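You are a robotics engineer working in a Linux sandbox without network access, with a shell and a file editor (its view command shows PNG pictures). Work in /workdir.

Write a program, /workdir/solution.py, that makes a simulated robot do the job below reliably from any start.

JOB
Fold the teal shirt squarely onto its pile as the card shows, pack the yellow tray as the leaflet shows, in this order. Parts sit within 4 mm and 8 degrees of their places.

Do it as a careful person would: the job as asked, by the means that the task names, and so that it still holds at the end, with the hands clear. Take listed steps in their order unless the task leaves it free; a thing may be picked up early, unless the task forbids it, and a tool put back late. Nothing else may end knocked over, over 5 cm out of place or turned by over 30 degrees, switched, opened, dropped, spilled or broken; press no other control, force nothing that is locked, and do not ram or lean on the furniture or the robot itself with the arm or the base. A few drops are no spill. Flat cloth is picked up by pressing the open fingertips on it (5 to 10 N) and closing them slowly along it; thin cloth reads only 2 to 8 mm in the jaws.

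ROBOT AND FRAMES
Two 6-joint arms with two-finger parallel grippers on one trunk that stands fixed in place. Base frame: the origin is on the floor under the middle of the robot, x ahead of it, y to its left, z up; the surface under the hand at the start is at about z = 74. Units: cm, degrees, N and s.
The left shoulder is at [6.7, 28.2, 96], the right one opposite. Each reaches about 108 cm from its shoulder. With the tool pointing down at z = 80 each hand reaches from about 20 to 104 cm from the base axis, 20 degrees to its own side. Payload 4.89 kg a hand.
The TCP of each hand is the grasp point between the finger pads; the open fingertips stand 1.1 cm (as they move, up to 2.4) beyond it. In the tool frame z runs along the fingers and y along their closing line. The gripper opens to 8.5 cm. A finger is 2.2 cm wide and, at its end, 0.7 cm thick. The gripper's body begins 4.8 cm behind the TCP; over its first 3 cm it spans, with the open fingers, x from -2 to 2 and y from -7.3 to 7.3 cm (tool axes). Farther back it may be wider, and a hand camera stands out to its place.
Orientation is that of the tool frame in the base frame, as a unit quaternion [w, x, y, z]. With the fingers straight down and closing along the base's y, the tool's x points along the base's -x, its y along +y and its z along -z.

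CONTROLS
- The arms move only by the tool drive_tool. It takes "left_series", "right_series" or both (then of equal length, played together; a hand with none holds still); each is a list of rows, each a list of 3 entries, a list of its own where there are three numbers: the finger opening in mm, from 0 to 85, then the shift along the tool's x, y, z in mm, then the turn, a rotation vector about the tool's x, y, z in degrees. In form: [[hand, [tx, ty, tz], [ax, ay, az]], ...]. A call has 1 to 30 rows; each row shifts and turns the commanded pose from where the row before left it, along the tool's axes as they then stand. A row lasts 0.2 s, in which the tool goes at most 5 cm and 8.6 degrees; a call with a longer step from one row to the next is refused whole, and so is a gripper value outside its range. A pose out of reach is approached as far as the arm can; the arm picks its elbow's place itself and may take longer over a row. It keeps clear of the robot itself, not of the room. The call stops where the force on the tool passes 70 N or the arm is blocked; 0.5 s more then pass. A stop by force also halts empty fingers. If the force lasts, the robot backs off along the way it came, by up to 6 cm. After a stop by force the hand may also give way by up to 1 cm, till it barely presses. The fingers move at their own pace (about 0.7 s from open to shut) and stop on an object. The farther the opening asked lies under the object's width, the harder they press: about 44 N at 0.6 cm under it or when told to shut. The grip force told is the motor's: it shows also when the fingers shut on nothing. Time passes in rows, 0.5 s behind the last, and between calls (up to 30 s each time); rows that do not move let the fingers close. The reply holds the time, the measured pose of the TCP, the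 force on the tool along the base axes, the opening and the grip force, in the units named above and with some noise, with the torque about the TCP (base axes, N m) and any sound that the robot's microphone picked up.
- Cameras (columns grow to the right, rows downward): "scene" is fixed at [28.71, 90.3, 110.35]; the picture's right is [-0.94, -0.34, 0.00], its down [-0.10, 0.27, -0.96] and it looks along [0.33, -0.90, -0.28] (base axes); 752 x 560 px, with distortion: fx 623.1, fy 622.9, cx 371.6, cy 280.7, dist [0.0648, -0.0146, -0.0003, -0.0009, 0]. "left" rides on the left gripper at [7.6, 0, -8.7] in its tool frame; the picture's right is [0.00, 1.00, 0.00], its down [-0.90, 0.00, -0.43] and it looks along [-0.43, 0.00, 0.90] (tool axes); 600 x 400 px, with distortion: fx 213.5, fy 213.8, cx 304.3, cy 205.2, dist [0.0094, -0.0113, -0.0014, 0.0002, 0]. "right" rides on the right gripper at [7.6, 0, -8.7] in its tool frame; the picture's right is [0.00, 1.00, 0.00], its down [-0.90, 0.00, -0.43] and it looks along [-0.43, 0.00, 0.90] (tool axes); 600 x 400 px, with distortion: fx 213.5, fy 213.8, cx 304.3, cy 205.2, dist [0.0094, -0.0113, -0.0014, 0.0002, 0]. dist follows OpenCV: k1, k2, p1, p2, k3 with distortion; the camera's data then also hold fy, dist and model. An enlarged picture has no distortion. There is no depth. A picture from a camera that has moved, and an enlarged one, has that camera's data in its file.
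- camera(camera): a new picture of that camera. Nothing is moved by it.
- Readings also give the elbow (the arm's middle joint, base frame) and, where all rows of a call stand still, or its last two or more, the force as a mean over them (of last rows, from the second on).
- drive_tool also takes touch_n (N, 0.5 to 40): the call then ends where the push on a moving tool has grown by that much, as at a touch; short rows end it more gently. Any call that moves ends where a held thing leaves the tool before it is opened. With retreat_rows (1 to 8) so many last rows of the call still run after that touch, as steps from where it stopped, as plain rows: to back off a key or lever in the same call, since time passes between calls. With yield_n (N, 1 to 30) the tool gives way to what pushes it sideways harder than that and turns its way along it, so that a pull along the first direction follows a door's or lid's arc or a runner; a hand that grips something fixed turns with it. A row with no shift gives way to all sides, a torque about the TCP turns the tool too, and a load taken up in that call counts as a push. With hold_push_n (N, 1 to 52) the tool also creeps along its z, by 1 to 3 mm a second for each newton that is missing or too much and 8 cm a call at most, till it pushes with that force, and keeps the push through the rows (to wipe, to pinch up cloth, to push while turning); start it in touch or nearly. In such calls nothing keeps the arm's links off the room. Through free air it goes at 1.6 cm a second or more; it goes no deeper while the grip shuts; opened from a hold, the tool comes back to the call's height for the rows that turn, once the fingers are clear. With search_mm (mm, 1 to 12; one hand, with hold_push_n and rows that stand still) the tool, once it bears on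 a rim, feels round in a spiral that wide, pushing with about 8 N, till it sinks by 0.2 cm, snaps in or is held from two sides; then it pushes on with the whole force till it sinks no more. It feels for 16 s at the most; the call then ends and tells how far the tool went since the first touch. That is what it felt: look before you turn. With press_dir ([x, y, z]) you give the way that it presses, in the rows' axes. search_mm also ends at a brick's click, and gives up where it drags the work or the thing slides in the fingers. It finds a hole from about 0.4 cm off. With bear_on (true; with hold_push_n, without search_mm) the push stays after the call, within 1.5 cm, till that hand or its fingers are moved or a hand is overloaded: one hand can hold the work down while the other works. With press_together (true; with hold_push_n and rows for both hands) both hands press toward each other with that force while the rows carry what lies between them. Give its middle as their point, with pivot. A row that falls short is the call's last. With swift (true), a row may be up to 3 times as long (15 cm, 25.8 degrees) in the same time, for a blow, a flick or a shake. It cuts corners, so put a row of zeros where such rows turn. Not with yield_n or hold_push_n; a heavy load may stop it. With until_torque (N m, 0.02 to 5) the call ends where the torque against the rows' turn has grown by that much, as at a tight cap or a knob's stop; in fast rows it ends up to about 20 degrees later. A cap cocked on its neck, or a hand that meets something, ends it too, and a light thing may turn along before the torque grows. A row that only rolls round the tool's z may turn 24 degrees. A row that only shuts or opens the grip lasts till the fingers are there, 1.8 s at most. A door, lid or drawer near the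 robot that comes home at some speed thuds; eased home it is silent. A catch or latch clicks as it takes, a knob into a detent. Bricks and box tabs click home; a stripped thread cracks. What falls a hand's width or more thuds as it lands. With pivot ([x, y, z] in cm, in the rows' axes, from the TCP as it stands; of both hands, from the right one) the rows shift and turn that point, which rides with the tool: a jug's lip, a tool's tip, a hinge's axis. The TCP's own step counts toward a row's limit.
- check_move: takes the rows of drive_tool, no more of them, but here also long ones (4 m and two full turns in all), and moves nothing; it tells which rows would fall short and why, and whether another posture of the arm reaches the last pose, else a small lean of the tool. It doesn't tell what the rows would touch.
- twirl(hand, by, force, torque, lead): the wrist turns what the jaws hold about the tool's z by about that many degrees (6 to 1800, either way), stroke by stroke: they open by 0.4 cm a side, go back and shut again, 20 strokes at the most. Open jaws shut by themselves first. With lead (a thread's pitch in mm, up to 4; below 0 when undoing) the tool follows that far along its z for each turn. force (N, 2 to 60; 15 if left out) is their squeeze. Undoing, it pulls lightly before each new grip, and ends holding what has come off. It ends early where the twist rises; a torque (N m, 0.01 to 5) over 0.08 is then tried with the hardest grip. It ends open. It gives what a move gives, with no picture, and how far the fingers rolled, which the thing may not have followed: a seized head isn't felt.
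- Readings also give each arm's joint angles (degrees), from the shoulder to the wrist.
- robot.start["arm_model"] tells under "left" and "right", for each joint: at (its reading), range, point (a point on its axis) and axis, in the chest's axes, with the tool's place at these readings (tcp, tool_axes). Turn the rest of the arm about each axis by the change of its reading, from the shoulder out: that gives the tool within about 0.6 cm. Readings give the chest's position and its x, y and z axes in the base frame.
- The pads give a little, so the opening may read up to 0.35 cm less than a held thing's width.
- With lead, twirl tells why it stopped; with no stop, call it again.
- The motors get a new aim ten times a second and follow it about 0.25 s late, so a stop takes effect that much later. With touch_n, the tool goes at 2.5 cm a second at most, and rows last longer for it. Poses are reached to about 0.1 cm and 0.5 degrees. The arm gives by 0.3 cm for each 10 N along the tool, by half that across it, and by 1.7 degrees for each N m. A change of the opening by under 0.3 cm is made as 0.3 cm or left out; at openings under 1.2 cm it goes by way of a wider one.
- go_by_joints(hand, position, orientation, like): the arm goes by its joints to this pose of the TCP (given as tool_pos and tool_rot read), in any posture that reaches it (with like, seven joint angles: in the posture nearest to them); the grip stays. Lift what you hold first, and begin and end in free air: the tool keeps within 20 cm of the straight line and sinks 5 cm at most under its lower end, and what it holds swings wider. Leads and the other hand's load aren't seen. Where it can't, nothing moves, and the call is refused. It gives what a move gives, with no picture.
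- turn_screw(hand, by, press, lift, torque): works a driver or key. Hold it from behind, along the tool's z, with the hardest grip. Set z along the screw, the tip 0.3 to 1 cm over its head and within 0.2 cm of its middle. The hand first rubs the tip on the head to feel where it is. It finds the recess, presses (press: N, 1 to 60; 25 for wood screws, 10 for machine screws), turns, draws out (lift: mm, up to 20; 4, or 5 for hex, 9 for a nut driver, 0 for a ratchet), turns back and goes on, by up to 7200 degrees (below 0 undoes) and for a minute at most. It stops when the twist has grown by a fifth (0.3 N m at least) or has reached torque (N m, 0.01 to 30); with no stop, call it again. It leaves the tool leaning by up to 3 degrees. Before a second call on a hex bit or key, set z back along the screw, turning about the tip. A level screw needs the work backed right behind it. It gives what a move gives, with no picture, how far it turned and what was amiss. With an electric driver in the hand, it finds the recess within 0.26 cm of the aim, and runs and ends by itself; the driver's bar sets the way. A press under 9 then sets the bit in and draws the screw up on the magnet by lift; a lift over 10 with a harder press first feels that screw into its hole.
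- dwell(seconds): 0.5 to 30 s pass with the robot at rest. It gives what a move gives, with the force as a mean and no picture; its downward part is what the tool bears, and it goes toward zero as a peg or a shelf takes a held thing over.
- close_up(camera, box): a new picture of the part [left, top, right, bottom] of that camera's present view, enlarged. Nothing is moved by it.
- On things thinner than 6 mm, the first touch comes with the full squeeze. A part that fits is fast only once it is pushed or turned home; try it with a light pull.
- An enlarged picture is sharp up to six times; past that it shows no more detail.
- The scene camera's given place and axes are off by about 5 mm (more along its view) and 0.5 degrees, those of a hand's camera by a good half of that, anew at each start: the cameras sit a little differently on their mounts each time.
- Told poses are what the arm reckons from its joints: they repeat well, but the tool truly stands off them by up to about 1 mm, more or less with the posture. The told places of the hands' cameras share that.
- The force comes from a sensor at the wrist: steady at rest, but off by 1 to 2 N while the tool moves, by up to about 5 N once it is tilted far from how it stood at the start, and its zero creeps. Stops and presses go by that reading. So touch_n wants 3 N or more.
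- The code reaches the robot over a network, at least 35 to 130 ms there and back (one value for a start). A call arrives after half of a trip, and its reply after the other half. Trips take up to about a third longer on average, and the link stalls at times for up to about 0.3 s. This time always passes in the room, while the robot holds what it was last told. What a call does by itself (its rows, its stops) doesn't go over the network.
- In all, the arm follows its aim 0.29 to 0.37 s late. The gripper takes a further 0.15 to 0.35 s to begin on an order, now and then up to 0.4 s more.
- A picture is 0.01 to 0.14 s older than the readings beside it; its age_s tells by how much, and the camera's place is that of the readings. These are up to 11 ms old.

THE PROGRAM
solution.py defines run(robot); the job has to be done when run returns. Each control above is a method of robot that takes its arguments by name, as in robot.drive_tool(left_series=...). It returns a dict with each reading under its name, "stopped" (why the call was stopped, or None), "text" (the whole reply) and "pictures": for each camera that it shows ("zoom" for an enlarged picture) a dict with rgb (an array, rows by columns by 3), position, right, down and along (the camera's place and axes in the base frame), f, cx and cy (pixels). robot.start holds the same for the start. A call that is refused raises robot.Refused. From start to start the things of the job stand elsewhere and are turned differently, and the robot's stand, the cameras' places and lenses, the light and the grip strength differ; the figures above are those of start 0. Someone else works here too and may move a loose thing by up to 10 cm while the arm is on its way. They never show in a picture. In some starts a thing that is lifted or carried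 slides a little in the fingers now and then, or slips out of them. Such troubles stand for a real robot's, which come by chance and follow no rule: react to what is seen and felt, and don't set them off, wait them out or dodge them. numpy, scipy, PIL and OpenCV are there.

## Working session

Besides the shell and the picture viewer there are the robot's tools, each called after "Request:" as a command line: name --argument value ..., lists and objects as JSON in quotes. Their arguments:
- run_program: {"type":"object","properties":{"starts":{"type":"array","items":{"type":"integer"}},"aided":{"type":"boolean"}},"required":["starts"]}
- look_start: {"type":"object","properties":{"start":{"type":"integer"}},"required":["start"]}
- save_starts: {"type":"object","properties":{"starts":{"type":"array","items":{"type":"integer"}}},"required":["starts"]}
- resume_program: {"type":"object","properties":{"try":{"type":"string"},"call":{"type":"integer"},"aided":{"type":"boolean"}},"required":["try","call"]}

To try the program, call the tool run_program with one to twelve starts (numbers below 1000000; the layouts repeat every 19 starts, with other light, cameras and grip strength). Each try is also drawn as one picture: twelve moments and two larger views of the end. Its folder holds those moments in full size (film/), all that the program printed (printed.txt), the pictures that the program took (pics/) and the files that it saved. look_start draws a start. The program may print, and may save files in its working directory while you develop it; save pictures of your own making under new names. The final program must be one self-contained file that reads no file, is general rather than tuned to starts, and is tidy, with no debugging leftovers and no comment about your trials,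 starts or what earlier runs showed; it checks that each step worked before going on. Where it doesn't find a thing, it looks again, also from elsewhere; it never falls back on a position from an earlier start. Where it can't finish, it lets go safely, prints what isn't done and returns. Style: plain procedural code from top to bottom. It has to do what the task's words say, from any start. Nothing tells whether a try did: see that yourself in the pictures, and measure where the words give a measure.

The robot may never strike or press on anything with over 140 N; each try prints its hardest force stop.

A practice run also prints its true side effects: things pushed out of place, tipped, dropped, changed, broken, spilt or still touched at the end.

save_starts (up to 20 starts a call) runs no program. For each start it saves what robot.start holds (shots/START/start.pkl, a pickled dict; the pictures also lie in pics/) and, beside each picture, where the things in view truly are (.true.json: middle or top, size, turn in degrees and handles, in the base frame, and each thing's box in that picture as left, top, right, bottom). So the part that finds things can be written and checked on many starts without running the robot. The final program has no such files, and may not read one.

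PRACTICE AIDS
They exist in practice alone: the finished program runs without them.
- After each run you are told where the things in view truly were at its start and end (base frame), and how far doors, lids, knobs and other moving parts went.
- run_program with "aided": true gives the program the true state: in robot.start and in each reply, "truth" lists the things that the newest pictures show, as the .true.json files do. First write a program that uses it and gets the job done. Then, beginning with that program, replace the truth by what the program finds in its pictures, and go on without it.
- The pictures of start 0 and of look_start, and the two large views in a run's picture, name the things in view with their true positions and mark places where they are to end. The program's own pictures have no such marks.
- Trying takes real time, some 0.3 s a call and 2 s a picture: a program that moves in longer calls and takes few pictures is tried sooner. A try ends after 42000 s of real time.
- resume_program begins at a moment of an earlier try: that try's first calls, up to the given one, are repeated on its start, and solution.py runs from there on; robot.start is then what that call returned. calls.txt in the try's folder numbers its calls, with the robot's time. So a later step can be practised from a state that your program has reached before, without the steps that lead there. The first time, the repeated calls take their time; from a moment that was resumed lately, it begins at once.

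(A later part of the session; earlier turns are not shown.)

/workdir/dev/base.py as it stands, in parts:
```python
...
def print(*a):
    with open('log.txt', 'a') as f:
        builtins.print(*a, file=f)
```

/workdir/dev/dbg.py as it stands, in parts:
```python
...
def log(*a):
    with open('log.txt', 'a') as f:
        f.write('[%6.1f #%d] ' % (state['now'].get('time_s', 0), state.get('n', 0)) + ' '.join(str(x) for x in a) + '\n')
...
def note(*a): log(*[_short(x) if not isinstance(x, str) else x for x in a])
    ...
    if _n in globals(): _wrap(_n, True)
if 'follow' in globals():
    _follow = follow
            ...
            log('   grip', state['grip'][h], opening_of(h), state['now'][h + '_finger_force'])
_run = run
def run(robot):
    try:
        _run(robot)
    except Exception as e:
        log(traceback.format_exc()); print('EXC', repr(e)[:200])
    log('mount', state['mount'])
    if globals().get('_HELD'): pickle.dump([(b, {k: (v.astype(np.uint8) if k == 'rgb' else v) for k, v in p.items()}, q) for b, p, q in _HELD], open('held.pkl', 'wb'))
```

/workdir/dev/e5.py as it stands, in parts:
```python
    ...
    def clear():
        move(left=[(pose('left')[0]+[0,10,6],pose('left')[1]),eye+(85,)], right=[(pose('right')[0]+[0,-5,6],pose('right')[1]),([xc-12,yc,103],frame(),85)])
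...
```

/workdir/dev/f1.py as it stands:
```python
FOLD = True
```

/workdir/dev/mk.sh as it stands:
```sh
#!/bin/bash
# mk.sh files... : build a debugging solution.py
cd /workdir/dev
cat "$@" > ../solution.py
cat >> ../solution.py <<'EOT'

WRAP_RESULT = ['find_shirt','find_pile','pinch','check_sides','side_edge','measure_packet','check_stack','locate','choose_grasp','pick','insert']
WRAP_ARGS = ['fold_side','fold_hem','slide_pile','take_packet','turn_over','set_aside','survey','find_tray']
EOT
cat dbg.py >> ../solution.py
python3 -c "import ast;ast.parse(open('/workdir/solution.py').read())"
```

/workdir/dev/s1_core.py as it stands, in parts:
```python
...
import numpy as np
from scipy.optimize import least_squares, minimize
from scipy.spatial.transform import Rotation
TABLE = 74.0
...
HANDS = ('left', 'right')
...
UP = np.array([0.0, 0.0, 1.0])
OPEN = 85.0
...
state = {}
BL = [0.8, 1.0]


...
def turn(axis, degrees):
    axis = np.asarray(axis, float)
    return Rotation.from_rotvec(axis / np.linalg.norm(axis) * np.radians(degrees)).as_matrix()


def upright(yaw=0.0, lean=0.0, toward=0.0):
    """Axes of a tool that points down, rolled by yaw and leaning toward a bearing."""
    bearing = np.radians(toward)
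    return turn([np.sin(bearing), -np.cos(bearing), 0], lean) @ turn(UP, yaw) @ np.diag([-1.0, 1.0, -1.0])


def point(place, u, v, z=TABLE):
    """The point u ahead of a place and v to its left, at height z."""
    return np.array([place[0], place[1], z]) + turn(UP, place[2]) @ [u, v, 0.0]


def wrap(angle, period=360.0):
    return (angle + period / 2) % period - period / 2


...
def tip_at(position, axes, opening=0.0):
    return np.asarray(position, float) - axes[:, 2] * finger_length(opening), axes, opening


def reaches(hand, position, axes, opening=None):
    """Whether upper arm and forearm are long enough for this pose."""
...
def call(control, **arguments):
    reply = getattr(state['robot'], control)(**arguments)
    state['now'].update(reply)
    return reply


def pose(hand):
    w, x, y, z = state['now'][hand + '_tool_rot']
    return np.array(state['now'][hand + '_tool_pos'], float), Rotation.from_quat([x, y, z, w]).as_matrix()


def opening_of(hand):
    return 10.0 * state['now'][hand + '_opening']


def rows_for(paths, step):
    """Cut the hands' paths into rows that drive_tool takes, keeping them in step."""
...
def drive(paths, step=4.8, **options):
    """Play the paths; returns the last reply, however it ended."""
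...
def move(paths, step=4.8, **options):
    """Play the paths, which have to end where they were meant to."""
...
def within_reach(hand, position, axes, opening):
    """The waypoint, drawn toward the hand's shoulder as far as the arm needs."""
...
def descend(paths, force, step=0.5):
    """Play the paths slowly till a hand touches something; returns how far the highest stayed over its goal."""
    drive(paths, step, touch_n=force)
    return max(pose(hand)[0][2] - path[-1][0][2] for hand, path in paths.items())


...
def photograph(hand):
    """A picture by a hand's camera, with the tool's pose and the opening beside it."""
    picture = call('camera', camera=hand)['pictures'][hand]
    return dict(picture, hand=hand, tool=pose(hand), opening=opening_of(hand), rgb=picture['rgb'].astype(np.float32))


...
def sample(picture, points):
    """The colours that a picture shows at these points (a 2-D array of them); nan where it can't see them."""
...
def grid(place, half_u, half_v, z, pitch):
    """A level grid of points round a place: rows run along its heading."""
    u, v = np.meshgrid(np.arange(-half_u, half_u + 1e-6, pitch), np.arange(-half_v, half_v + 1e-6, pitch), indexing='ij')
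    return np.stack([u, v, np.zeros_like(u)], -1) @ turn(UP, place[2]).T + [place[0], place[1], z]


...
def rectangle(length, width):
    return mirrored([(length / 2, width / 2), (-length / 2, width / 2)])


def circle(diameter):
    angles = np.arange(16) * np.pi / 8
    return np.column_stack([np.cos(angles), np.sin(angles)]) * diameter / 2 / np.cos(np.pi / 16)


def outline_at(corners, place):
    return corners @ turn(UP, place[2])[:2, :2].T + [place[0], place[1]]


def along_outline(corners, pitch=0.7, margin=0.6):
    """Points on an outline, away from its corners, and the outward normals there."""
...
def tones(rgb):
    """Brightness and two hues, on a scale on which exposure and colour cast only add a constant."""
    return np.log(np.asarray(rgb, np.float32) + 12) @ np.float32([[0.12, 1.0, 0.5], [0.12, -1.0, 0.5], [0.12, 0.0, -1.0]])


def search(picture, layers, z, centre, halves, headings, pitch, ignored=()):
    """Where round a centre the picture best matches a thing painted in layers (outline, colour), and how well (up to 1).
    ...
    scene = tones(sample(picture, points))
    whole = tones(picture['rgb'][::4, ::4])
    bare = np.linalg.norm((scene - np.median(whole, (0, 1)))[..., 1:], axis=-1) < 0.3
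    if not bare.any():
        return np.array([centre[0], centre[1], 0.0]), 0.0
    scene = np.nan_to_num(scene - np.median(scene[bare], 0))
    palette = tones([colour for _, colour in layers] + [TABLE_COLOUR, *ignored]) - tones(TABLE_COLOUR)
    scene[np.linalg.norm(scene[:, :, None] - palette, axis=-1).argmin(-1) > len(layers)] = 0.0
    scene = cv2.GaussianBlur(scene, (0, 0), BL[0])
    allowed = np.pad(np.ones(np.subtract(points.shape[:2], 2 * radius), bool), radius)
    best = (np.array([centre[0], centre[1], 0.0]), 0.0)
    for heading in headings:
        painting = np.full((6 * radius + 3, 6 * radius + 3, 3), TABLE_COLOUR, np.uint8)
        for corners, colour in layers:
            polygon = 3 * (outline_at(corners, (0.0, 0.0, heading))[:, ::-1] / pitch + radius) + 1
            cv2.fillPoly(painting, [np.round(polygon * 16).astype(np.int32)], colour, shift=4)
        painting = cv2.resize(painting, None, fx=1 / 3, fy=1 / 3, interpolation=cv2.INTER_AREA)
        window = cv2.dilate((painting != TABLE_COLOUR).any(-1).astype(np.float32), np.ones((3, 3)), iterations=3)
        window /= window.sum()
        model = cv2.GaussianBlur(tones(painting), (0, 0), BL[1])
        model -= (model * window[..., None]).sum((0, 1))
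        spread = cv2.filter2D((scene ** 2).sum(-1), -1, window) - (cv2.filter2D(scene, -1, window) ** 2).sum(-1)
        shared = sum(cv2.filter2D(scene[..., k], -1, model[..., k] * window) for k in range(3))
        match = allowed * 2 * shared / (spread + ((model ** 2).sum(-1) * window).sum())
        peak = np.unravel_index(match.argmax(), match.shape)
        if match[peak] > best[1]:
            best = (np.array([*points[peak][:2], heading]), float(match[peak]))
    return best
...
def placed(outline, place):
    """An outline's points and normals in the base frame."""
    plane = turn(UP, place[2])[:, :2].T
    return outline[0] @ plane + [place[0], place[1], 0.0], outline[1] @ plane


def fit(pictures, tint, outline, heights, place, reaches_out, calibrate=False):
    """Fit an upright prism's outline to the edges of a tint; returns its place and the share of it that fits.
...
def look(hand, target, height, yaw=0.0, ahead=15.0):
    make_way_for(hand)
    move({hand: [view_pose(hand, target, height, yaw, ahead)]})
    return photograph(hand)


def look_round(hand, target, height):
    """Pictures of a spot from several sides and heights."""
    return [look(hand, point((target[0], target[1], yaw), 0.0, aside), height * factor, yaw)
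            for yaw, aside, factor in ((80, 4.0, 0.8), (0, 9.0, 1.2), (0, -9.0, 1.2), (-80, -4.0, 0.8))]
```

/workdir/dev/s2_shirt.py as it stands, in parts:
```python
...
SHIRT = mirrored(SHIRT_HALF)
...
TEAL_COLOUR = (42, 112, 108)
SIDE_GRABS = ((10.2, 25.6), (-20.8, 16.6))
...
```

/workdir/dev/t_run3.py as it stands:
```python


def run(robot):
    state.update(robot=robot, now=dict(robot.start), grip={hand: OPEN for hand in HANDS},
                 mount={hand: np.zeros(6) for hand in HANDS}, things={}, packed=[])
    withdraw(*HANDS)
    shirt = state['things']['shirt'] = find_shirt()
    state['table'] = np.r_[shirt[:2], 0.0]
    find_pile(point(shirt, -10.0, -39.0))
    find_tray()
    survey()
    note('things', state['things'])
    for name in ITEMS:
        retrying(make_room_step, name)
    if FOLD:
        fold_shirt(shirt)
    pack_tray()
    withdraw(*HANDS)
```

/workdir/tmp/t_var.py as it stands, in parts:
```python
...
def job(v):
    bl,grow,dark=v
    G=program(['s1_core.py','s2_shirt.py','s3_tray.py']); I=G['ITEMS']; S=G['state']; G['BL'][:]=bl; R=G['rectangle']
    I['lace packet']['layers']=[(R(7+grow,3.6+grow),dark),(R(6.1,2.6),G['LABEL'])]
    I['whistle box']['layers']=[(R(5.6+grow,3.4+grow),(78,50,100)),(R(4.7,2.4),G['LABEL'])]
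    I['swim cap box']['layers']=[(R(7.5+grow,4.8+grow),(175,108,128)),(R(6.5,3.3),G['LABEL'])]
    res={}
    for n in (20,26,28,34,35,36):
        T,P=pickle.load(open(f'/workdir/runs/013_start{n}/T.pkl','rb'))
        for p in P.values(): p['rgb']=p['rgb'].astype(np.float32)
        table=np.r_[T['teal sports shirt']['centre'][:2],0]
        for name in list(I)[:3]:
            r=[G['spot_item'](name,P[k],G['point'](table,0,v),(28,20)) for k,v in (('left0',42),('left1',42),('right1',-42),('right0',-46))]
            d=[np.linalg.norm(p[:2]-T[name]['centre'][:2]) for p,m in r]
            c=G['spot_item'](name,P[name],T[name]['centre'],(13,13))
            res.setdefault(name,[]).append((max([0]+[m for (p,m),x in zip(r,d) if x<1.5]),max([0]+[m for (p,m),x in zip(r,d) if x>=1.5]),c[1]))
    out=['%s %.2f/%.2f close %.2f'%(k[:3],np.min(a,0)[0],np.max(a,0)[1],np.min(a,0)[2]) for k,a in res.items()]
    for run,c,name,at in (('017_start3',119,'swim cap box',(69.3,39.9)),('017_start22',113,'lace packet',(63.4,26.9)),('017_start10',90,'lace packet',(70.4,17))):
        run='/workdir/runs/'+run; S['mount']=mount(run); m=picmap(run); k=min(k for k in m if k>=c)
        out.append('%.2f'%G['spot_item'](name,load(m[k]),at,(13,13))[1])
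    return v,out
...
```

```bash
cd /workdir/dev; python3 - <<'EOF'
s=open('s1_core.py').read()
s=s.replace("    scene = cv2.GaussianBlur(scene, (0, 0), BL[0])\n","").replace("model = cv2.GaussianBlur(tones(painting), (0, 0), BL[1])","model = cv2.GaussianBlur(tones(painting), (0, 0), 0.7)").replace("BL = [0.8, 1.0]\n","").replace("import least_squares, minimize","import least_squares")
open('s1_core.py','w').write(s)
EOF
cat > s3_tray.py <<'EOF'


# ----------------------------------------------------- the tray and its items

TRAY = rectangle(17.0, 18.6)
TRAY_TOP = TABLE + 1.3
POCKET_FLOOR = TABLE + 0.4
TRAY_COLOUR = (185, 160, 52)
POCKET_COLOUR = (110, 92, 22)
YELLOW = (0.5, 0.5, -1.0)
LABEL = (158, 156, 152)
GRIP_HEIGHT = 1.2
NUDGES = 0.2 * np.array([(0, 0), (1, 0), (-1, 0), (0, 1), (0, -1), (1, 1), (-1, -1), (1, -1), (-1, 1)])

# In the leaflet's order. pocket: in the tray's frame; face: length and width of the level part of its top;
# layers: how it looks from above; edge, levels, tint: outline, heights and colour of its clearest edge.
ITEMS = {
    'whistle box': dict(size=(5.6, 3.4, 2.6), pocket=(4.6, 6.1), face=(4.8, 2.8), colour=(78, 50, 100),
                        layers=[(rectangle(5.8, 3.6), (78, 50, 100)), (rectangle(4.7, 2.4), LABEL)],
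                        edge=rectangle(5.6, 3.4), levels=(0.0, 2.6), tint=(0.0, -1.0, 1.0)),
    'lace packet': dict(size=(7.0, 3.6, 2.4), pocket=(-3.8, 6.1), face=(6.0, 3.0), colour=(35, 34, 32),
                        layers=[(rectangle(7.3, 3.9), (35, 34, 32)), (rectangle(6.1, 2.6), LABEL)],
                        edge=rectangle(7.0, 3.6), levels=(0.0, 2.4), tint=(-0.5, -0.5, 0.0)),
    'swim cap box': dict(size=(7.5, 4.8, 2.6), pocket=(3.4, 0.0), face=(6.2, 4.2), colour=(175, 108, 128),
                         layers=[(rectangle(7.8, 5.1), (175, 108, 128)), (rectangle(6.5, 3.3), LABEL)],
                         edge=rectangle(7.5, 4.8), levels=(0.0, 2.6), tint=(0.6, -1.5, 0.9)),
    'pin tin': dict(size=(3.8, 3.8, 2.6), pocket=(-5.2, 0.0), face=(2.6, 2.2), colour=(52, 92, 62),
                    layers=[(circle(3.8), (52, 92, 62))],
                    edge=circle(3.8), levels=(0.0, 2.6), tint=(-1.2, 1.0, 0.0)),
    'wristband': dict(size=(4.4, 4.4, 3.2), pocket=(5.2, -6.3), face=(3.0, 3.0), colour=(149, 85, 44),
                      layers=[(circle(4.4), (149, 85, 44)), (circle(2.3), (55, 40, 28))],
                      edge=circle(4.4), levels=(0.0, 3.2), tint=(1.0, -1.0, 0.0)),
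    'sock roll': dict(size=(8.2, 4.6, 3.4), pocket=(-3.1, -6.3), face=(5.6, 2.8), colour=(42, 72, 117),
                      layers=[(rectangle(8.0, 4.5), (172, 170, 162)), (rectangle(3.4, 4.5), (42, 72, 117))],
                      edge=rectangle(3.4, 4.6), levels=(2.7, 3.0), tint=(-1.0, 0.0, 1.0)),
}


def is_round(name):
    return ITEMS[name]['size'][0] == ITEMS[name]['size'][1]


def footprint(name):
    if name in ITEMS:
        return circle(ITEMS[name]['size'][0]) if is_round(name) else rectangle(*ITEMS[name]['size'][:2])
    return {'tray': TRAY, 'shirt': SHIRT, 'pile': rectangle(27.0, 23.0)}[name]


def clearance(points, names):
    """The least distance between the points and those of these things whose places are known."""
    outlines = [outline_at(footprint(name), place).astype(np.float32) for name, place in state['things'].items() if name in names]
    return min([50.0] + [-cv2.pointPolygonTest(outline, (float(spot[0]), float(spot[1])), True)
                         for outline in outlines for spot in points])


def fit_tray(pictures, place, reaches_out, calibrate=False):
    return fit(pictures, YELLOW, along_outline(TRAY), (TABLE, TRAY_TOP), place, reaches_out, calibrate)


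def pocket_shade(pictures, tray):
    """How much darker it is just inside the empty pockets than just outside, if the tray lies this way round."""
    shades = []
    for name in set(ITEMS) - set(state['packed']):
        points, normals = placed(along_outline(footprint(name)), np.r_[point(tray, *ITEMS[name]['pocket'])[:2], tray[2]])
        for picture in pictures:
            inside, outside = sample(picture, np.stack([points - 0.1 * normals, points + 0.45 * normals]) + UP * TRAY_TOP)
            shades.append((outside - inside)[:, 0])
    return np.nanmean(np.concatenate(shades))


def find_tray():
    """Find the tray and which way round it lies. Its outline, seen from several sides, calibrates the left camera."""
    for u, v in ((-12.0, 38.0), (2.0, 44.0), (-8.0, 20.0)):
        picture = look('left', point(state['table'], u, v), 48.0)
        place, match = search(picture, [(TRAY, TRAY_COLOUR)], TRAY_TOP, point(state['table'], -6.0, 32.0), (22.0, 28.0), range(0, 180, 4), 0.5)
        if match < 0.35:
            continue
        pictures = look_round('left', place, 28.0)
        fits = [fit_tray(pictures, place + [0, 0, quarter], (1.6, 0.8)) for quarter in (0, 90)]
        place, share = fit_tray(pictures, max(fits, key=lambda option: option[1])[0], (1.2, 0.6, 0.5), True)
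        if share > 0.7:
            state['things']['tray'] = max((place, place + [0, 0, 180]), key=lambda tray: pocket_shade(pictures, tray))
            return
    raise RuntimeError('the tray was not found')


def look_at_tray():
    """Bring the tray's place up to date, with those of the packed items; returns the picture."""
    for _ in range(3):
        picture = look('left', state['things']['tray'], 27.0, ahead=8.0)
        tray, share = fit_tray([picture], state['things']['tray'], (1.2, 0.5))
        if share > 0.55:
            state['things']['tray'] = tray
            state['things'].update({name: np.r_[point(tray, *ITEMS[name]['pocket'])[:2], tray[2]] for name in state['packed']})
            return picture
        find_tray()
    raise RuntimeError('the tray was lost from sight')


def spot_item(name, picture, centre, halves, foot=TABLE):
    """The rough place of an item near a centre, and how well it matches."""
    item = ITEMS[name]
    ignored = [TEAL_COLOUR, TRAY_COLOUR, POCKET_COLOUR] + [ITEMS[other]['colour'] for other in ITEMS if other != name]
    headings = [0] if is_round(name) else range(-90, 90, 10)
    return search(picture, item['layers'], foot + item['levels'][1], centre, halves, headings, 0.3, ignored)


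def fit_item(name, picture, place):
    item = ITEMS[name]
    return fit([picture], item['tint'], along_outline(item['edge'], 0.4, 0.3), np.add(TABLE, item['levels']), place, (0.9, 0.4))


def lettering_heading(picture, place):
    """The direction in which the light lettering on the tin's lid runs."""
    points = grid((place[0], place[1], 0.0), 1.6, 1.6, TABLE + 2.6, 0.05)
    red = np.nan_to_num(sample(picture, points)[..., 0])
    red *= np.linalg.norm(points[..., :2] - place[:2], axis=-1) < 1.55
    letters = points[red > (np.median(red) + red.max()) / 2][:, :2]
    along = np.linalg.eigh(np.cov(letters.T))[1][:, 1] if len(letters) > 2 else (1.0, 0.0)
    return np.degrees(np.arctan2(along[1], along[0]))


def overview(height=42.0):
    """Pictures of the whole table, each with the middle of the part that it shows."""
    return [(look(hand, point(state['table'], u, v), height), point(state['table'], 0.0, v)) for hand, u, v in (
        ('left', -10, 42), ('left', 10, 42), ('left', 0, 12), ('right', 0, -12), ('right', 12, -42), ('right', -8, -46))]


def likely_places(name, views):
    """Where the views seem to show an item, the best match first."""
    sightings = [spot_item(name, picture, centre, (28.0, 20.0)) for picture, centre in views]
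    return [place for place, match in sorted(sightings, key=lambda sighting: -sighting[1]) if match > 0.4]


def survey():
    """Note roughly where the items lie."""
    views = overview()
    for name in ITEMS:
        for place in likely_places(name, views)[:1]:
            state['things'][name] = place


def hand_for(place):
    """The hand that takes what lies at a place: the left one, which packs, where it gets there upright."""
    return 'left' if place[1] > 8.0 or reaches('left', np.r_[place[:2], TABLE + 9.0], upright()) and place[1] > -14.0 else 'right'


def inspect(name, expected):
    """Look for an item from close above; returns its place and whether it lies flat on the table, or None."""
    for yaw, ahead in ((0.0, 3.0), (0.0, 3.0), (50.0, 14.0), (-50.0, 14.0)):
        back_from_leaflet = 3.0 * max(0.0, expected[0] - state['table'][0] - 18.0)
        picture = look(hand_for(expected), expected, 24.0, yaw, ahead + back_from_leaflet)
        place, match = spot_item(name, picture, expected, (13.0, 13.0))
        if match < 0.35:
            continue
        aside, expected = np.linalg.norm(place[:2] - expected[:2]), place
        if aside > 2.5:
            continue
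        fitted, share = fit_item(name, picture, place)
        note('inspect', name, place, match, fitted, share)
        if share > 0.6:
            place = fitted
        if name == 'pin tin':
            place[2] = lettering_heading(picture, place)
        elif is_round(name):
            place[2] = state['things']['tray'][2]
        free = clearance([place, *outline_at(footprint(name), place)], ['tray', 'pile', *ITEMS]) > 0.0
        if share > 0.6 or match > 0.5 and (not free or yaw < 0):
            return place, share > 0.6 and free
    return None


def locate(name):
    """An item's place and whether it lies flat on the table; it is looked for on the whole table if it is gone."""
    places = [state['things'].pop(name)] if name in state['things'] else []
    for height in (None, 42.0, 34.0):
        for expected in likely_places(name, overview(height))[:3] if height else places:
            found = inspect(name, expected)
            if found:
                state['things'][name] = found[0]
                return found
    raise RuntimeError(f'the {name} was not found')


def choose_grasp(hand, name, place):
    """The best way to take an item: as upright as the reach allows, and where the fingers have room."""
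    length, width, _ = ITEMS[name]['size']
    others = set(state['things']) - {name, 'shirt', 'tray'}
    options = []
    for roll in range(0, 180, 15 if is_round(name) else 90):
        span = length if roll == 90 else width
        yaw = wrap(place[2] + roll, 180.0)
        room = clearance([point((place[0], place[1], yaw), u, v) for u in (-1.1, 1.1) for v in (-span / 2, span / 2)], others)
        for lean in sorted(range(-36, 37, 4), key=abs):
            axes = upright(yaw, lean, yaw)
            position = tip_at(point(place, 0.0, 0.0, TABLE + GRIP_HEIGHT), axes, 10 * span)[0]
            if span < 7.6 and reaches(hand, position, axes) and reaches(hand, position + UP * 7.5, axes):
                cost = abs(lean) + 25 * (span > width) + 40 * max(0.0, 2.3 - room) + abs(wrap(roll, 90.0)) / 10 + abs(yaw) / 30
                options.append(dict(cost=cost, position=position, axes=axes, yaw=yaw, span=span, fit_to_pack=lean == 0 and span == width,
                                    wide=min(OPEN, 10 * span + 20 * np.clip(room - 1.5, 0.35, 1.0))))
                break
    if not options:
        raise RuntimeError(f'the {name} lies out of reach')
    return min(options, key=lambda option: option['cost'])


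def grips(hand):
    return state['now'][hand + '_finger_force'] > 1.5


def pick(name, place, flat):
    """Take an item; returns its foot and axes in the tool's frame, with a picture of it in the fingers."""
    hand = hand_for(place)
    grasp = choose_grasp(hand, name, place)
    position, axes, wide = grasp['position'], grasp['axes'], grasp['wide']
    over = position + UP * (3.6 if flat else 5.6)
    move({hand: [within_reach(hand, position + UP * 7.1, axes, wide), (over, axes, wide)]})
    if flat:
        seen, match = spot_item(name, photograph(hand), place, (3.0, 3.0))
        note('hover', seen - place, match)
        if match < 0.2 or np.linalg.norm(seen[:2] - place[:2]) > 1.2:
            raise RuntimeError(f'the {name} has been moved')
    short = descend({hand: [(position, axes, wide)]}, 4)
    if short > (0.6 if flat else 3.0):
        raise RuntimeError(f'the fingers came down on something beside the {name}')
    if short > 0.1:
        position = position + UP * (short + 0.15)
    drive({hand: [(position, axes, wide)] + [(position, axes, 10 * grasp['span'] - 3.0)] * 2})
    if not grips(hand) or abs(opening_of(hand) / 10 - grasp['span']) > 0.6:
        raise RuntimeError(f'the {name} was not gripped')
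    del state['things'][name]
    position, axes = pose(hand)
    return dict(name=name, hand=hand, foot=(point(place, 0.0, 0.0) - position) @ axes * [1.0, 0.0, 1.0],
                axes=axes.T @ turn(UP, place[2]), heading=place[2], yaw=grasp['yaw'],
                fit_to_pack=hand == 'left' and flat and grasp['fit_to_pack'], picture=photograph(hand))


def face_of(held, rgb, slide):
    """The fine pattern that the hand's camera shows where a held item's top would be after sliding down so far."""
    item = ITEMS[held['name']]
    position, axes = held['picture']['tool']
    points = grid((0.0, 0.0, 0.0), *np.divide(item['face'], 2), item['size'][2] - slide, 0.07) @ held['axes'].T + held['foot']
    colours = sample(dict(held['picture'], rgb=rgb, opening=OPEN), points @ axes.T + position)
    pattern = colours @ (item['tint'] if held['name'] == 'wristband' else (0.5, 0.5, 0.0))
    pattern = np.nan_to_num(pattern - np.nanmean(pattern))
    pattern = cv2.GaussianBlur(pattern, (0, 0), 1.5) - cv2.GaussianBlur(pattern, (0, 0), 4.0)
    return pattern.ravel() / np.linalg.norm(pattern)


def follow(held):
    """Allow for a held item's sliding down in the fingers; returns how far it slid, nan if it has moved otherwise."""
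    if not grips(held['hand']):
        raise RuntimeError(f'the {held["name"]} slipped out of the fingers')
    picture = photograph(held['hand'])
    before = face_of(held, held['picture']['rgb'], 0.0)
    match, slide = max((face_of(held, picture['rgb'], slide) @ before, slide) for slide in np.linspace(-0.8, 1.2, 41))
    note('follow', held['name'], slide, match)
    if match < 0.5 or slide < -0.12:
        return np.nan
    held.update(foot=held['foot'] - held['axes'][:, 2] * slide, picture=picture)
    return slide


def bringing(held, place, z):
    """The waypoint that has a held item stand upright at a place, with its foot at height z."""
    axes = turn(UP, place[2]) @ held['axes'].T
    return point(place, 0.0, 0.0, z) - axes @ held['foot'], axes, state['grip'][held['hand']]


def bring(held, place, z):
    move({held['hand']: [bringing(held, place, z)]})


def lower(held, place, z, step):
    """Lower a held item till it touches something; returns how far its foot stayed over z."""
    return descend({held['hand']: [bringing(held, place, z)]}, 4, step)


def carry(held, place):
    """Lift a held item just clear of the things on its way, and take it to over a place."""
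    hand = held['hand']
    position, axes = pose(hand)
    over_pile = clearance(np.linspace(position[:2], place[:2], 20), ['pile']) < 3.0
    goal = bringing(held, place, TABLE + (8.0 if over_pile else 4.7))
    move({hand: [(np.r_[position[:2], max(position[2], goal[0][2])], axes, goal[2]), goal]}, 3.6)


def open_and_rise(hand, wider, height=8.0):
    position, axes = pose(hand)
    opening = min(OPEN, opening_of(hand) + wider)
    move({hand: [(position, axes, opening)] * 2 + [(position + UP * 2.5, axes, opening),
                                                   within_reach(hand, position + UP * height, axes, opening)]}, 1.6)


def set_aside(held, wish, for_left):
    """Put a held item down on a free spot near a wished one, with for_left where the left hand gets it upright."""
    name, hand = held['name'], held['hand']
    spots = []
    for spot in grid(state['table'], 16.0, 52.0, TABLE, 2.0).reshape(-1, 3):
        position, axes, _ = bringing(held, (spot[0], spot[1], held['heading']), TABLE + 8.0)
        if reaches(hand, position + UP * 2, axes) and (not for_left or hand_for(spot + [3.0, -3.0, 0.0]) == 'left'
                                                       and reaches('left', spot + [2.0, 0.0, 10.0], upright())):
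            spots.append((np.linalg.norm(spot[:2] - wish[:2]) + 12 * max(0.0, 8.0 - clearance([spot], state['things'])), *spot[:2]))
    place = np.r_[min(spots)[1:], held['heading']]
    carry(held, place)
    follow(held)
    bring(held, place, TABLE + 1.4)
    lower(held, place, TABLE - 0.9, 0.25)
    state['things'][name] = place
    open_and_rise(hand, 16.0)


def insert(held):
    """Lower the item that the left hand holds into its pocket, feeling round if it meets the rim; returns whether it went in."""
    name, tray = held['name'], state['things']['tray']
    heading = held['heading'] + wrap(tray[2] - held['heading'] + held['yaw'], 180.0) - held['yaw']
    pocket = np.r_[point(tray, *ITEMS[name]['pocket'])[:2], heading]
    carry(held, pocket)
    if np.isnan(follow(held)) or fit_tray([held['picture']], tray, (0.6,))[1] < 0.15:
        return False
    bring(held, pocket, TRAY_TOP + 2.7)
    for _ in range(5):
        aim = np.r_[point(tray, *ITEMS[name]['pocket'] + NUDGES[state['misses'] % len(NUDGES)])[:2], heading]
        if lower(held, aim, TRAY_TOP + 0.4, 0.5) > 0.3:
            return False
        short = lower(held, aim, POCKET_FLOOR - 0.05, 0.2)
        note('short', short)
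        if short < 0.3:
            state['things'][name] = pocket
            open_and_rise('left', 7.0, 3.2)
            return True
        state['misses'] += 1
        bring(held, aim, TRAY_TOP + 0.7)
        if not abs(follow(held)) < 0.12:
            return False
    return False


def feels_seated(name):
    """Touch an item's top with the left fingertips, which stand over it, to feel that it is down on its pocket's floor."""
    axes = pose('left')[1]
    top = point(state['things'][name], 0.0, 0.0, POCKET_FLOOR + ITEMS[name]['size'][2])
    move({'left': [tip_at(top + UP * 1.6, axes, 16.0)] * 2})
    proud = descend({'left': [tip_at(top - UP * 0.45, axes, 16.0)]}, 4, 0.25) - 0.45
    note('proud', name, proud)
    move({'left': [tip_at(top + UP * 6.0, axes, 16.0)]})
    return abs(proud) < 0.25


def looks_seated(name, picture):
    pocket = point(state['things']['tray'], *ITEMS[name]['pocket'])
    seen, match = spot_item(name, picture, pocket, (1.8, 1.8), POCKET_FLOOR)
    note('sits', name, seen[:2] - pocket[:2], match)
    return match > 0.25 and np.linalg.norm(seen[:2] - pocket[:2]) < 1.0


def let_go():
    """Lower whatever the hands hold till it rests, open them and raise them."""
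    for hand in HANDS:
        position, axes = pose(hand)
        if grips(hand):
            descend({hand: [(np.r_[position[:2], TABLE + 2.0], axes, state['grip'][hand])]}, 5)
        if grips(hand) or pose(hand)[0][2] < TABLE + 12.0:
            open_and_rise(hand, 12.0 if grips(hand) else 0.0)


def retrying(step, name):
    """Repeat a step with an item till it reports success, beginning afresh whenever something goes wrong."""
    reason = 'it would not go into its place'
    state['misses'] = 0
    for _ in range(10):
        try:
            if step(name):
                return
        except RuntimeError as trouble:
            reason = str(trouble)
            note('trouble', reason)
            if reason.endswith('not found'):
                break
            working_hand = min(HANDS, key=lambda hand: pose(hand)[0][2])
            state['things'].setdefault(name, np.r_[pose(working_hand)[0][:2], 0.0])
            let_go()
    raise RuntimeError(f'{name}: {reason}')


def pack_step(name):
    """Put an item into its pocket or, if the left hand can't take it squarely from where it lies, within easy reach."""
    place, flat = locate(name)
    held = pick(name, place, flat)
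    if held['fit_to_pack'] and insert(held):
        if feels_seated(name) & looks_seated(name, look_at_tray()):
            state['packed'].append(name)
        return name in state['packed']
    position = pose(held['hand'])[0]
    set_aside(held, np.array([position[0], max(position[1], 2.0)]), True)
    if held['hand'] == 'left':
        look_at_tray()
    return False


def make_room_step(name):
    """Move an item off if it lies where the fingers have to pinch the shirt; returns whether it is clear."""
    shirt = state['things']['shirt']
    grabs = [point(shirt, u + along, v * side) for u, v in SIDE_GRABS for side in (1, -1) for along in (-2.0, 0.0, 1.5)]
    if clearance(grabs, [name]) < 4.0:
        place, flat = locate(name)
        if clearance(grabs, [name]) < 2.3 or not flat:
            set_aside(pick(name, place, flat), place, False)
    return True


def pack_tray():
    for _ in range(3):
        look_at_tray()
        for name in ITEMS:
            if name not in state['packed']:
                retrying(pack_step, name)
        picture = look_at_tray()
        state['packed'] = [name for name in ITEMS if looks_seated(name, picture)]
        if len(state['packed']) == len(ITEMS):
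            return
    raise RuntimeError('an item does not stay in its pocket')
EOF
python3 - <<'EOF'
s=open('/workdir/dev/dbg.py').read()
a=s.index("if 'follow' in globals():"); b=s.index("_run = run\n")
s=s[:a]+'''if globals().get('DROPS'):
    _carry = carry
    def carry(held, place):
        rng = state.setdefault('rng', np.random.default_rng(int(abs(state['robot'].start['right_tool_pos'][0] * 1000 + state['robot'].start['pictures']['left']['rgb'].sum()) + DROPS * 1000)))
        count = state.setdefault('drops', {})
        if rng.random() > DROPS or count.get(held['name'], 0) >= 1 or held['hand'] == 'right' and rng.random() < 0.6:
            return _carry(held, place)
        count[held['name']] = 1
        hand = held['hand']; position, axes = pose(hand)
        goal = bringing(held, place, TABLE + 4.7)
        rows = rows_for({hand: [(np.r_[position[:2], goal[0][2]], axes, goal[2]), goal] + [goal] * 3}, 3.6)[hand]
        k = int(rng.integers(1, len(rows) - 3))
        for r in rows[k:]: r[0] += 14
        rows = rows[:k + 3]
        call('drive_tool', **{hand + '_series': rows}); state['grip'][hand] = rows[-1][0]
        call('dwell', seconds=2); photograph(hand)
        log('DROP', held['name'], 'row', k, pose(hand)[0], [(x['centre'], x['tilt']) for x in state['now'].get('truth', []) if x['name'] == held['name']])
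        raise RuntimeError('dropped on purpose')
'''+s[b:]
s=s.replace("\n    if globals().get('_HELD'): pickle.dump([(b, {k: (v.astype(np.uint8) if k == 'rgb' else v) for k, v in p.items()}, q) for b, p, q in _HELD], open('held.pkl', 'wb'))","")
open('/workdir/dev/dbg.py','w').write(s)
EOF
sed -i "s/,'choose_grasp'//" mk.sh
echo "DROPS = 0.6" > d.py; ./mk.sh s1_core.py s2_shirt.py s3_tray.py t_run3.py f1.py d.py
cat > lg.py <<'EOF'
import sys,glob,re
# lg.py RUN [starts] : the lines of the logs that need attention
runs=[f'/workdir/runs/{sys.argv[1]}_start{s}' for s in sys.argv[2:]] or sorted(glob.glob(f'/workdir/runs/{sys.argv[1]}_*'))
for r in runs:
    print('==',r.split('/')[-1])
    for l in open(r+'/log.txt'):
        l=l.rstrip(); t=l[8:170]; w=l.split()
        if '] follow' in l:
            if abs(float(w[-2]))>0.06 or float(w[-1])<0.7: print(t)
        elif '] short' in l:
            if float(w[-1])>0.16: print(t)
        elif '] proud' in l:
            if abs(float(w[-1]))>0.15: print(t)
        elif '] sits' in l:
            if float(w[-1])<0.42: print(t)
        elif '] hover' in l:
            v=re.search(r'\[([^\[\]]*)\] [\d.]+$',l).group(1).split()
            if float(w[-1])<0.35 or float(v[0])**2+float(v[1])**2>0.8: print(t)
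        elif '] inspect' in l:
            if float(w[-1])<0.65: print(t)
        elif '< locate' in l and 'False' in l: print(t[:50])
        elif any(k in l for k in ('trouble','DROP','left the tool','Error','out of reach','passes','blocked','check_stack')) and 'on purpose' not in l: print(t)
        elif '> find_tray' in l and float(l[1:7])>40: print(t)
        elif '< pinch False' in l: print(t)
EOF
```

```text
(no output)
```

Request:
run_program --starts '[22,24,9,10,13,6]' --aided true

```text
start 22: the program ran to its end; ended at 527 s after 304 calls; force stops 0; side effects: none; picture: runs/018_start22/film.png
truly, at the start (base frame, cm): teal sports shirt middle [67.4, 5.0, 74.2], its own corners (two of the hem, then the upper outer ends) [[44.2, -11.7, 74.2], [44.3, 21.6, 74.2], [78.9, 30.2, 74.3], [78.9, -20.3, 74.3]], the middle of its top edge [87.7, 5.0, 74.2], 100% lying open; sports tray middle [56.1, 39.1, 74.6], turned 25.0 degrees; sock roll middle [73.9, 37.7, 75.7], turned 88.0 degrees; wristband middle [75.2, 49.0, 75.6], turned 49.0 degrees; pin tin middle [73.3, 60.8, 75.3], turned -150.0 degrees; swim cap box middle [82.6, 36.4, 75.3], turned 150.0 degrees; lace packet middle [82.6, -42.5, 75.2], turned 26.0 degrees; whistle box middle [83.0, -29.9, 75.3], turned -91.0 degrees; folded sports shirt middle [60.9, -32.5, 77.1], turned -84.0 degrees; folded sports shirt middle [60.9, -31.8, 75.0], turned -87.0 degrees; tray leaflet middle [98.9, 44.2, 87.3], turned -89.0 degrees
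truly, at the end (base frame, cm): teal sports shirt middle [59.0, -32.5, 79.6], its own corners (two of the hem, then the upper outer ends) [[66.6, -27.2, 78.7], [65.6, -37.2, 79.0], [64.2, -28.0, 79.7], [64.2, -35.4, 80.2]], the middle of its top edge [71.2, -31.5, 78.3], 29% lying open; sports tray middle [56.2, 39.1, 74.6], turned 25.0 degrees; sock roll middle [55.9, 32.0, 76.1], turned 26.0 degrees; wristband middle [63.6, 35.5, 76.0], turned 52.0 degrees; pin tin middle [51.5, 36.9, 75.7], turned -153.0 degrees; swim cap box middle [59.3, 40.5, 75.7], turned -155.0 degrees; lace packet middle [50.3, 43.0, 75.6], turned 24.0 degrees; whistle box middle [57.9, 46.6, 75.7], turned -156.0 degrees; folded sports shirt middle [60.9, -32.5, 77.1], turned -84.0 degrees; folded sports shirt middle [60.9, -31.8, 75.0], turned -87.0 degrees

start 24: the program ran to its end; ended at 565 s after 309 calls; force stops 0; side effects: none; picture: runs/018_start24/film.png
truly, at the start (base frame, cm): teal sports shirt middle [82.4, -15.0, 74.2], its own corners (two of the hem, then the upper outer ends) [[59.2, -31.7, 74.2], [59.3, 1.6, 74.2], [93.9, 10.2, 74.3], [93.9, -40.3, 74.3]], the middle of its top edge [102.7, -15.0, 74.2], 100% lying open; sports tray middle [67.2, 20.6, 74.6], turned -98.0 degrees; sock roll middle [83.8, 41.2, 75.7], turned -29.0 degrees; wristband middle [95.2, 29.1, 75.6], turned -161.0 degrees; pin tin middle [89.1, 14.2, 75.3], turned 31.0 degrees; swim cap box middle [86.5, 24.7, 75.3], turned -16.0 degrees; lace packet middle [94.3, -49.1, 75.2], turned 137.0 degrees; whistle box middle [100.0, -40.6, 75.3], turned -150.0 degrees; folded sports shirt middle [71.6, -51.7, 77.1], turned -95.0 degrees; folded sports shirt middle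 [71.5, -51.8, 75.0], turned -97.0 degrees
truly, at the end (base frame, cm): teal sports shirt middle [69.2, -51.4, 79.5], its own corners (two of the hem, then the upper outer ends) [[77.4, -48.5, 78.3], [75.8, -56.9, 78.7], [74.4, -47.9, 80.1], [73.7, -55.0, 80.0]], the middle of its top edge [81.1, -52.0, 78.3], 29% lying open; sports tray middle [67.2, 20.6, 74.6], turned -98.0 degrees; sock roll middle [61.4, 24.6, 76.1], turned 82.0 degrees; wristband middle [60.3, 16.4, 76.0], turned -162.0 degrees; pin tin middle [67.9, 25.7, 75.7], turned 85.0 degrees; swim cap box middle [66.7, 17.2, 75.7], turned 82.0 degrees; lace packet middle [73.8, 23.4, 75.6], turned -98.0 degrees; whistle box middle [72.6, 15.2, 75.7], turned -98.0 degrees; folded sports shirt middle [70.9, -51.5, 77.1], turned -94.0 degrees; folded sports shirt middle [70.9, -51.7, 75.0], turned -95.0 degrees

start 9: the program ran to its end; ended at 537 s after 317 calls; force stops 0; side effects: none; picture: runs/018_start9/film.png
truly, at the start (base frame, cm): teal sports shirt middle [75.2, -4.1, 74.2], its own corners (two of the hem, then the upper outer ends) [[52.7, -21.5, 74.2], [51.5, 11.7, 74.2], [85.7, 21.5, 74.4], [87.5, -28.9, 74.3]], the middle of its top edge [95.5, -3.4, 74.2], 100% lying open; sports tray middle [67.2, 22.6, 74.6], turned -84.0 degrees; sock roll middle [93.7, 26.3, 75.7], turned -49.0 degrees; wristband middle [70.3, 49.6, 75.6], turned -157.0 degrees; pin tin middle [79.0, 39.3, 75.3], turned 170.0 degrees; swim cap box middle [83.4, 48.7, 75.3], turned 52.0 degrees; lace packet middle [86.2, -49.4, 75.2], turned -80.0 degrees; whistle box middle [98.9, -45.1, 75.3], turned 170.0 degrees
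truly, at the end (base frame, cm): teal sports shirt middle [64.3, -44.5, 79.5], its own corners (two of the hem, then the upper outer ends) [[73.8, -38.8, 79.0], [72.5, -48.6, 78.5], [68.9, -39.9, 80.6], [69.2, -47.2, 79.1]], the middle of its top edge [76.2, -41.8, 78.3], 30% lying open; sports tray middle [67.4, 22.3, 74.6], turned -82.0 degrees; sock roll middle [93.7, 26.3, 75.7], turned -49.0 degrees; wristband middle [70.3, 49.6, 75.6], turned -157.0 degrees; pin tin middle [66.5, 27.7, 76.3], turned 16.0 degrees; swim cap box middle [67.8, 19.0, 75.7], turned -82.0 degrees; lace packet middle [72.9, 26.9, 75.6], turned -82.0 degrees; whistle box middle [74.1, 18.6, 75.7], turned 97.0 degrees; folded sports shirt middle [66.5, -44.4, 77.1], turned -82.0 degrees; folded sports shirt middle [66.5, -43.6, 75.0], turned -84.0 degrees; tray leaflet middle [110.1, 29.7, 87.3], turned -89.0 degrees
EXC RuntimeError('pin tin: the pin tin was not gripped')

start 10: the program ran to its end; ended at 672 s after 369 calls; force stops 0; side effects: none; picture: runs/018_start10/film.png
truly, at the start (base frame, cm): teal sports shirt middle [82.4, -5.0, 74.2], its own corners (two of the hem, then the upper outer ends) [[59.2, -21.7, 74.2], [59.3, 11.6, 74.2], [93.9, 20.2, 74.3], [93.9, -30.3, 74.3]], the middle of its top edge [102.7, -5.0, 74.2], 100% lying open; sports tray middle [68.6, 31.2, 74.6], turned -100.0 degrees; sock roll middle [83.7, 22.3, 75.7], turned -83.0 degrees; wristband middle [95.9, 41.2, 75.6], turned -166.0 degrees; pin tin middle [85.5, 45.3, 75.3], turned -91.0 degrees; swim cap box middle [95.9, 30.7, 75.3], turned -67.0 degrees; lace packet middle [98.0, -40.7, 75.2], turned 120.0 degrees; whistle box middle [99.9, -55.8, 75.3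], turned -79.0 degrees; folded sports shirt middle [74.9, -44.2, 77.1], turned -109.0 degrees; folded sports shirt middle [74.8, -43.6, 75.0], turned -112.0 degrees
truly, at the end (base frame, cm): teal sports shirt middle [72.6, -42.9, 79.6], its own corners (two of the hem, then the upper outer ends) [[81.7, -41.5, 78.4], [78.1, -50.0, 78.5], [79.9, -41.4, 80.4], [75.6, -47.2, 78.7]], the middle of its top edge [83.8, -47.4, 78.3], 29% lying open; sports tray middle [68.6, 31.2, 74.6], turned -100.0 degrees; sock roll middle [83.7, 22.4, 75.7], turned -83.0 degrees; wristband middle [95.9, 41.2, 75.6], turned -166.0 degrees; pin tin middle [74.4, 46.9, 75.3], turned 39.0 degrees; swim cap box middle [68.0, 27.7, 75.7], turned 80.0 degrees; lace packet middle [75.4, 33.8, 75.6], turned -100.0 degrees; whistle box middle [73.9, 25.5, 75.7], turned 80.0 degrees; folded sports shirt middle [74.9, -43.5, 77.1], turned -109.0 degrees; folded sports shirt middle [74.9, -43.4, 75.0], turned -109.0 degrees; tray leaflet middle [113.5, 34.0, 87.3], turned -86.0 degrees
EXC RuntimeError('pin tin: the pin tin has been moved')

start 13: the program ran to its end; ended at 486 s after 284 calls; force stops 0; side effects: none; picture: runs/018_start13/film.png
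truly, at the start (base frame, cm): teal sports shirt middle [62.4, 0.0, 74.2], its own corners (two of the hem, then the upper outer ends) [[39.3, -16.7, 74.2], [39.3, 16.6, 74.2], [73.9, 25.2, 74.3], [73.9, -25.2, 74.3]], the middle of its top edge [82.7, 0.0, 74.2], 100% lying open; sports tray middle [47.8, 47.7, 74.6], turned 58.0 degrees; sock roll middle [62.4, 29.2, 75.7], turned -65.0 degrees; wristband middle [73.1, 55.7, 75.6], turned -174.0 degrees; pin tin middle [67.0, 41.6, 75.3], turned 131.0 degrees; swim cap box middle [76.7, 36.3, 75.3], turned 7.0 degrees; lace packet middle [72.7, -31.3, 75.2], turned 68.0 degrees; whistle box middle [83.0, -41.5, 75.3], turned 21.0 degrees; folded sports shirt middle [53.9, -36.3, 77.1], turned -68.0 degrees; folded sports shirt middle [53.6, -36.0, 75.0], turned -70.0 degrees; folding card middle [95.4, -14.0, 87.3], turned -90.0 degrees
truly, at the end (base frame, cm): teal sports shirt middle [51.6, -37.2, 79.6], its own corners (two of the hem, then the upper outer ends) [[58.6, -31.1, 78.9], [59.4, -38.9, 78.4], [55.7, -31.1, 80.3], [58.0, -38.2, 79.4]], the middle of its top edge [62.8, -32.8, 78.3], 29% lying open; sports tray middle [47.8, 47.7, 74.6], turned 58.0 degrees; sock roll middle [51.5, 41.7, 76.1], turned 58.0 degrees; wristband middle [55.9, 48.8, 76.0], turned -174.0 degrees; pin tin middle [45.1, 43.3, 75.7], turned -118.0 degrees; swim cap box middle [49.6, 50.6, 75.7], turned 59.0 degrees; lace packet middle [40.6, 47.7, 75.6], turned 58.0 degrees; whistle box middle [45.0, 54.7, 75.7], turned 58.0 degrees; folded sports shirt middle [53.9, -36.3, 77.1], turned -68.0 degrees; folded sports shirt middle [53.6, -36.0, 75.0], turned -70.0 degrees

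start 6: the program ran to its end; ended at 596 s after 350 calls; force stops 0; side effects: none; picture: runs/018_start6/film.png
truly, at the start (base frame, cm): teal sports shirt middle [77.4, 5.0, 74.2], its own corners (two of the hem, then the upper outer ends) [[54.2, -11.7, 74.2], [54.3, 21.6, 74.2], [88.9, 30.2, 74.3], [88.9, -20.3, 74.3]], the middle of its top edge [97.7, 5.0, 74.2], 100% lying open; sports tray middle [65.2, 51.7, 74.6], turned 103.0 degrees; sock roll middle [87.5, 37.8, 75.7], turned -2.0 degrees; wristband middle [82.1, 53.6, 75.6], turned 107.0 degrees; pin tin middle [58.2, 24.8, 75.3], turned -48.0 degrees; swim cap box middle [92.1, 52.4, 75.3], turned -91.0 degrees; lace packet middle [92.9, -23.8, 75.2], turned -160.0 degrees; whistle box middle [87.4, -35.5, 75.3], turned 149.0 degrees; folded sports shirt middle [69.1, -32.1, 77.1], turned -94.0 degrees; folded sports shirt middle [68.9, -32.2, 75.0], turned -96.0 degrees
truly, at the end (base frame, cm): teal sports shirt middle [67.3, -32.1, 79.5], its own corners (two of the hem, then the upper outer ends) [[75.2, -27.4, 78.3], [73.5, -38.0, 80.0], [72.7, -28.4, 80.4], [72.8, -35.3, 79.7]], the middle of its top edge [78.9, -33.8, 78.3], 29% lying open; sports tray middle [65.3, 51.7, 74.6], turned 103.0 degrees; sock roll middle [72.1, 50.0, 76.1], turned -77.0 degrees; wristband middle [70.4, 58.1, 76.0], turned 106.0 degrees; pin tin middle [66.5, 46.5, 75.7], turned 106.0 degrees; swim cap box middle [64.5, 55.1, 75.7], turned 103.0 degrees; lace packet middle [60.2, 46.6, 75.6], turned 102.0 degrees; whistle box middle [58.4, 54.8, 75.7], turned 103.0 degrees; folded sports shirt middle [69.1, -32.1, 77.1], turned -94.0 degrees; folded sports shirt middle [68.9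, -32.2, 75.0], turned -96.0 degrees
```

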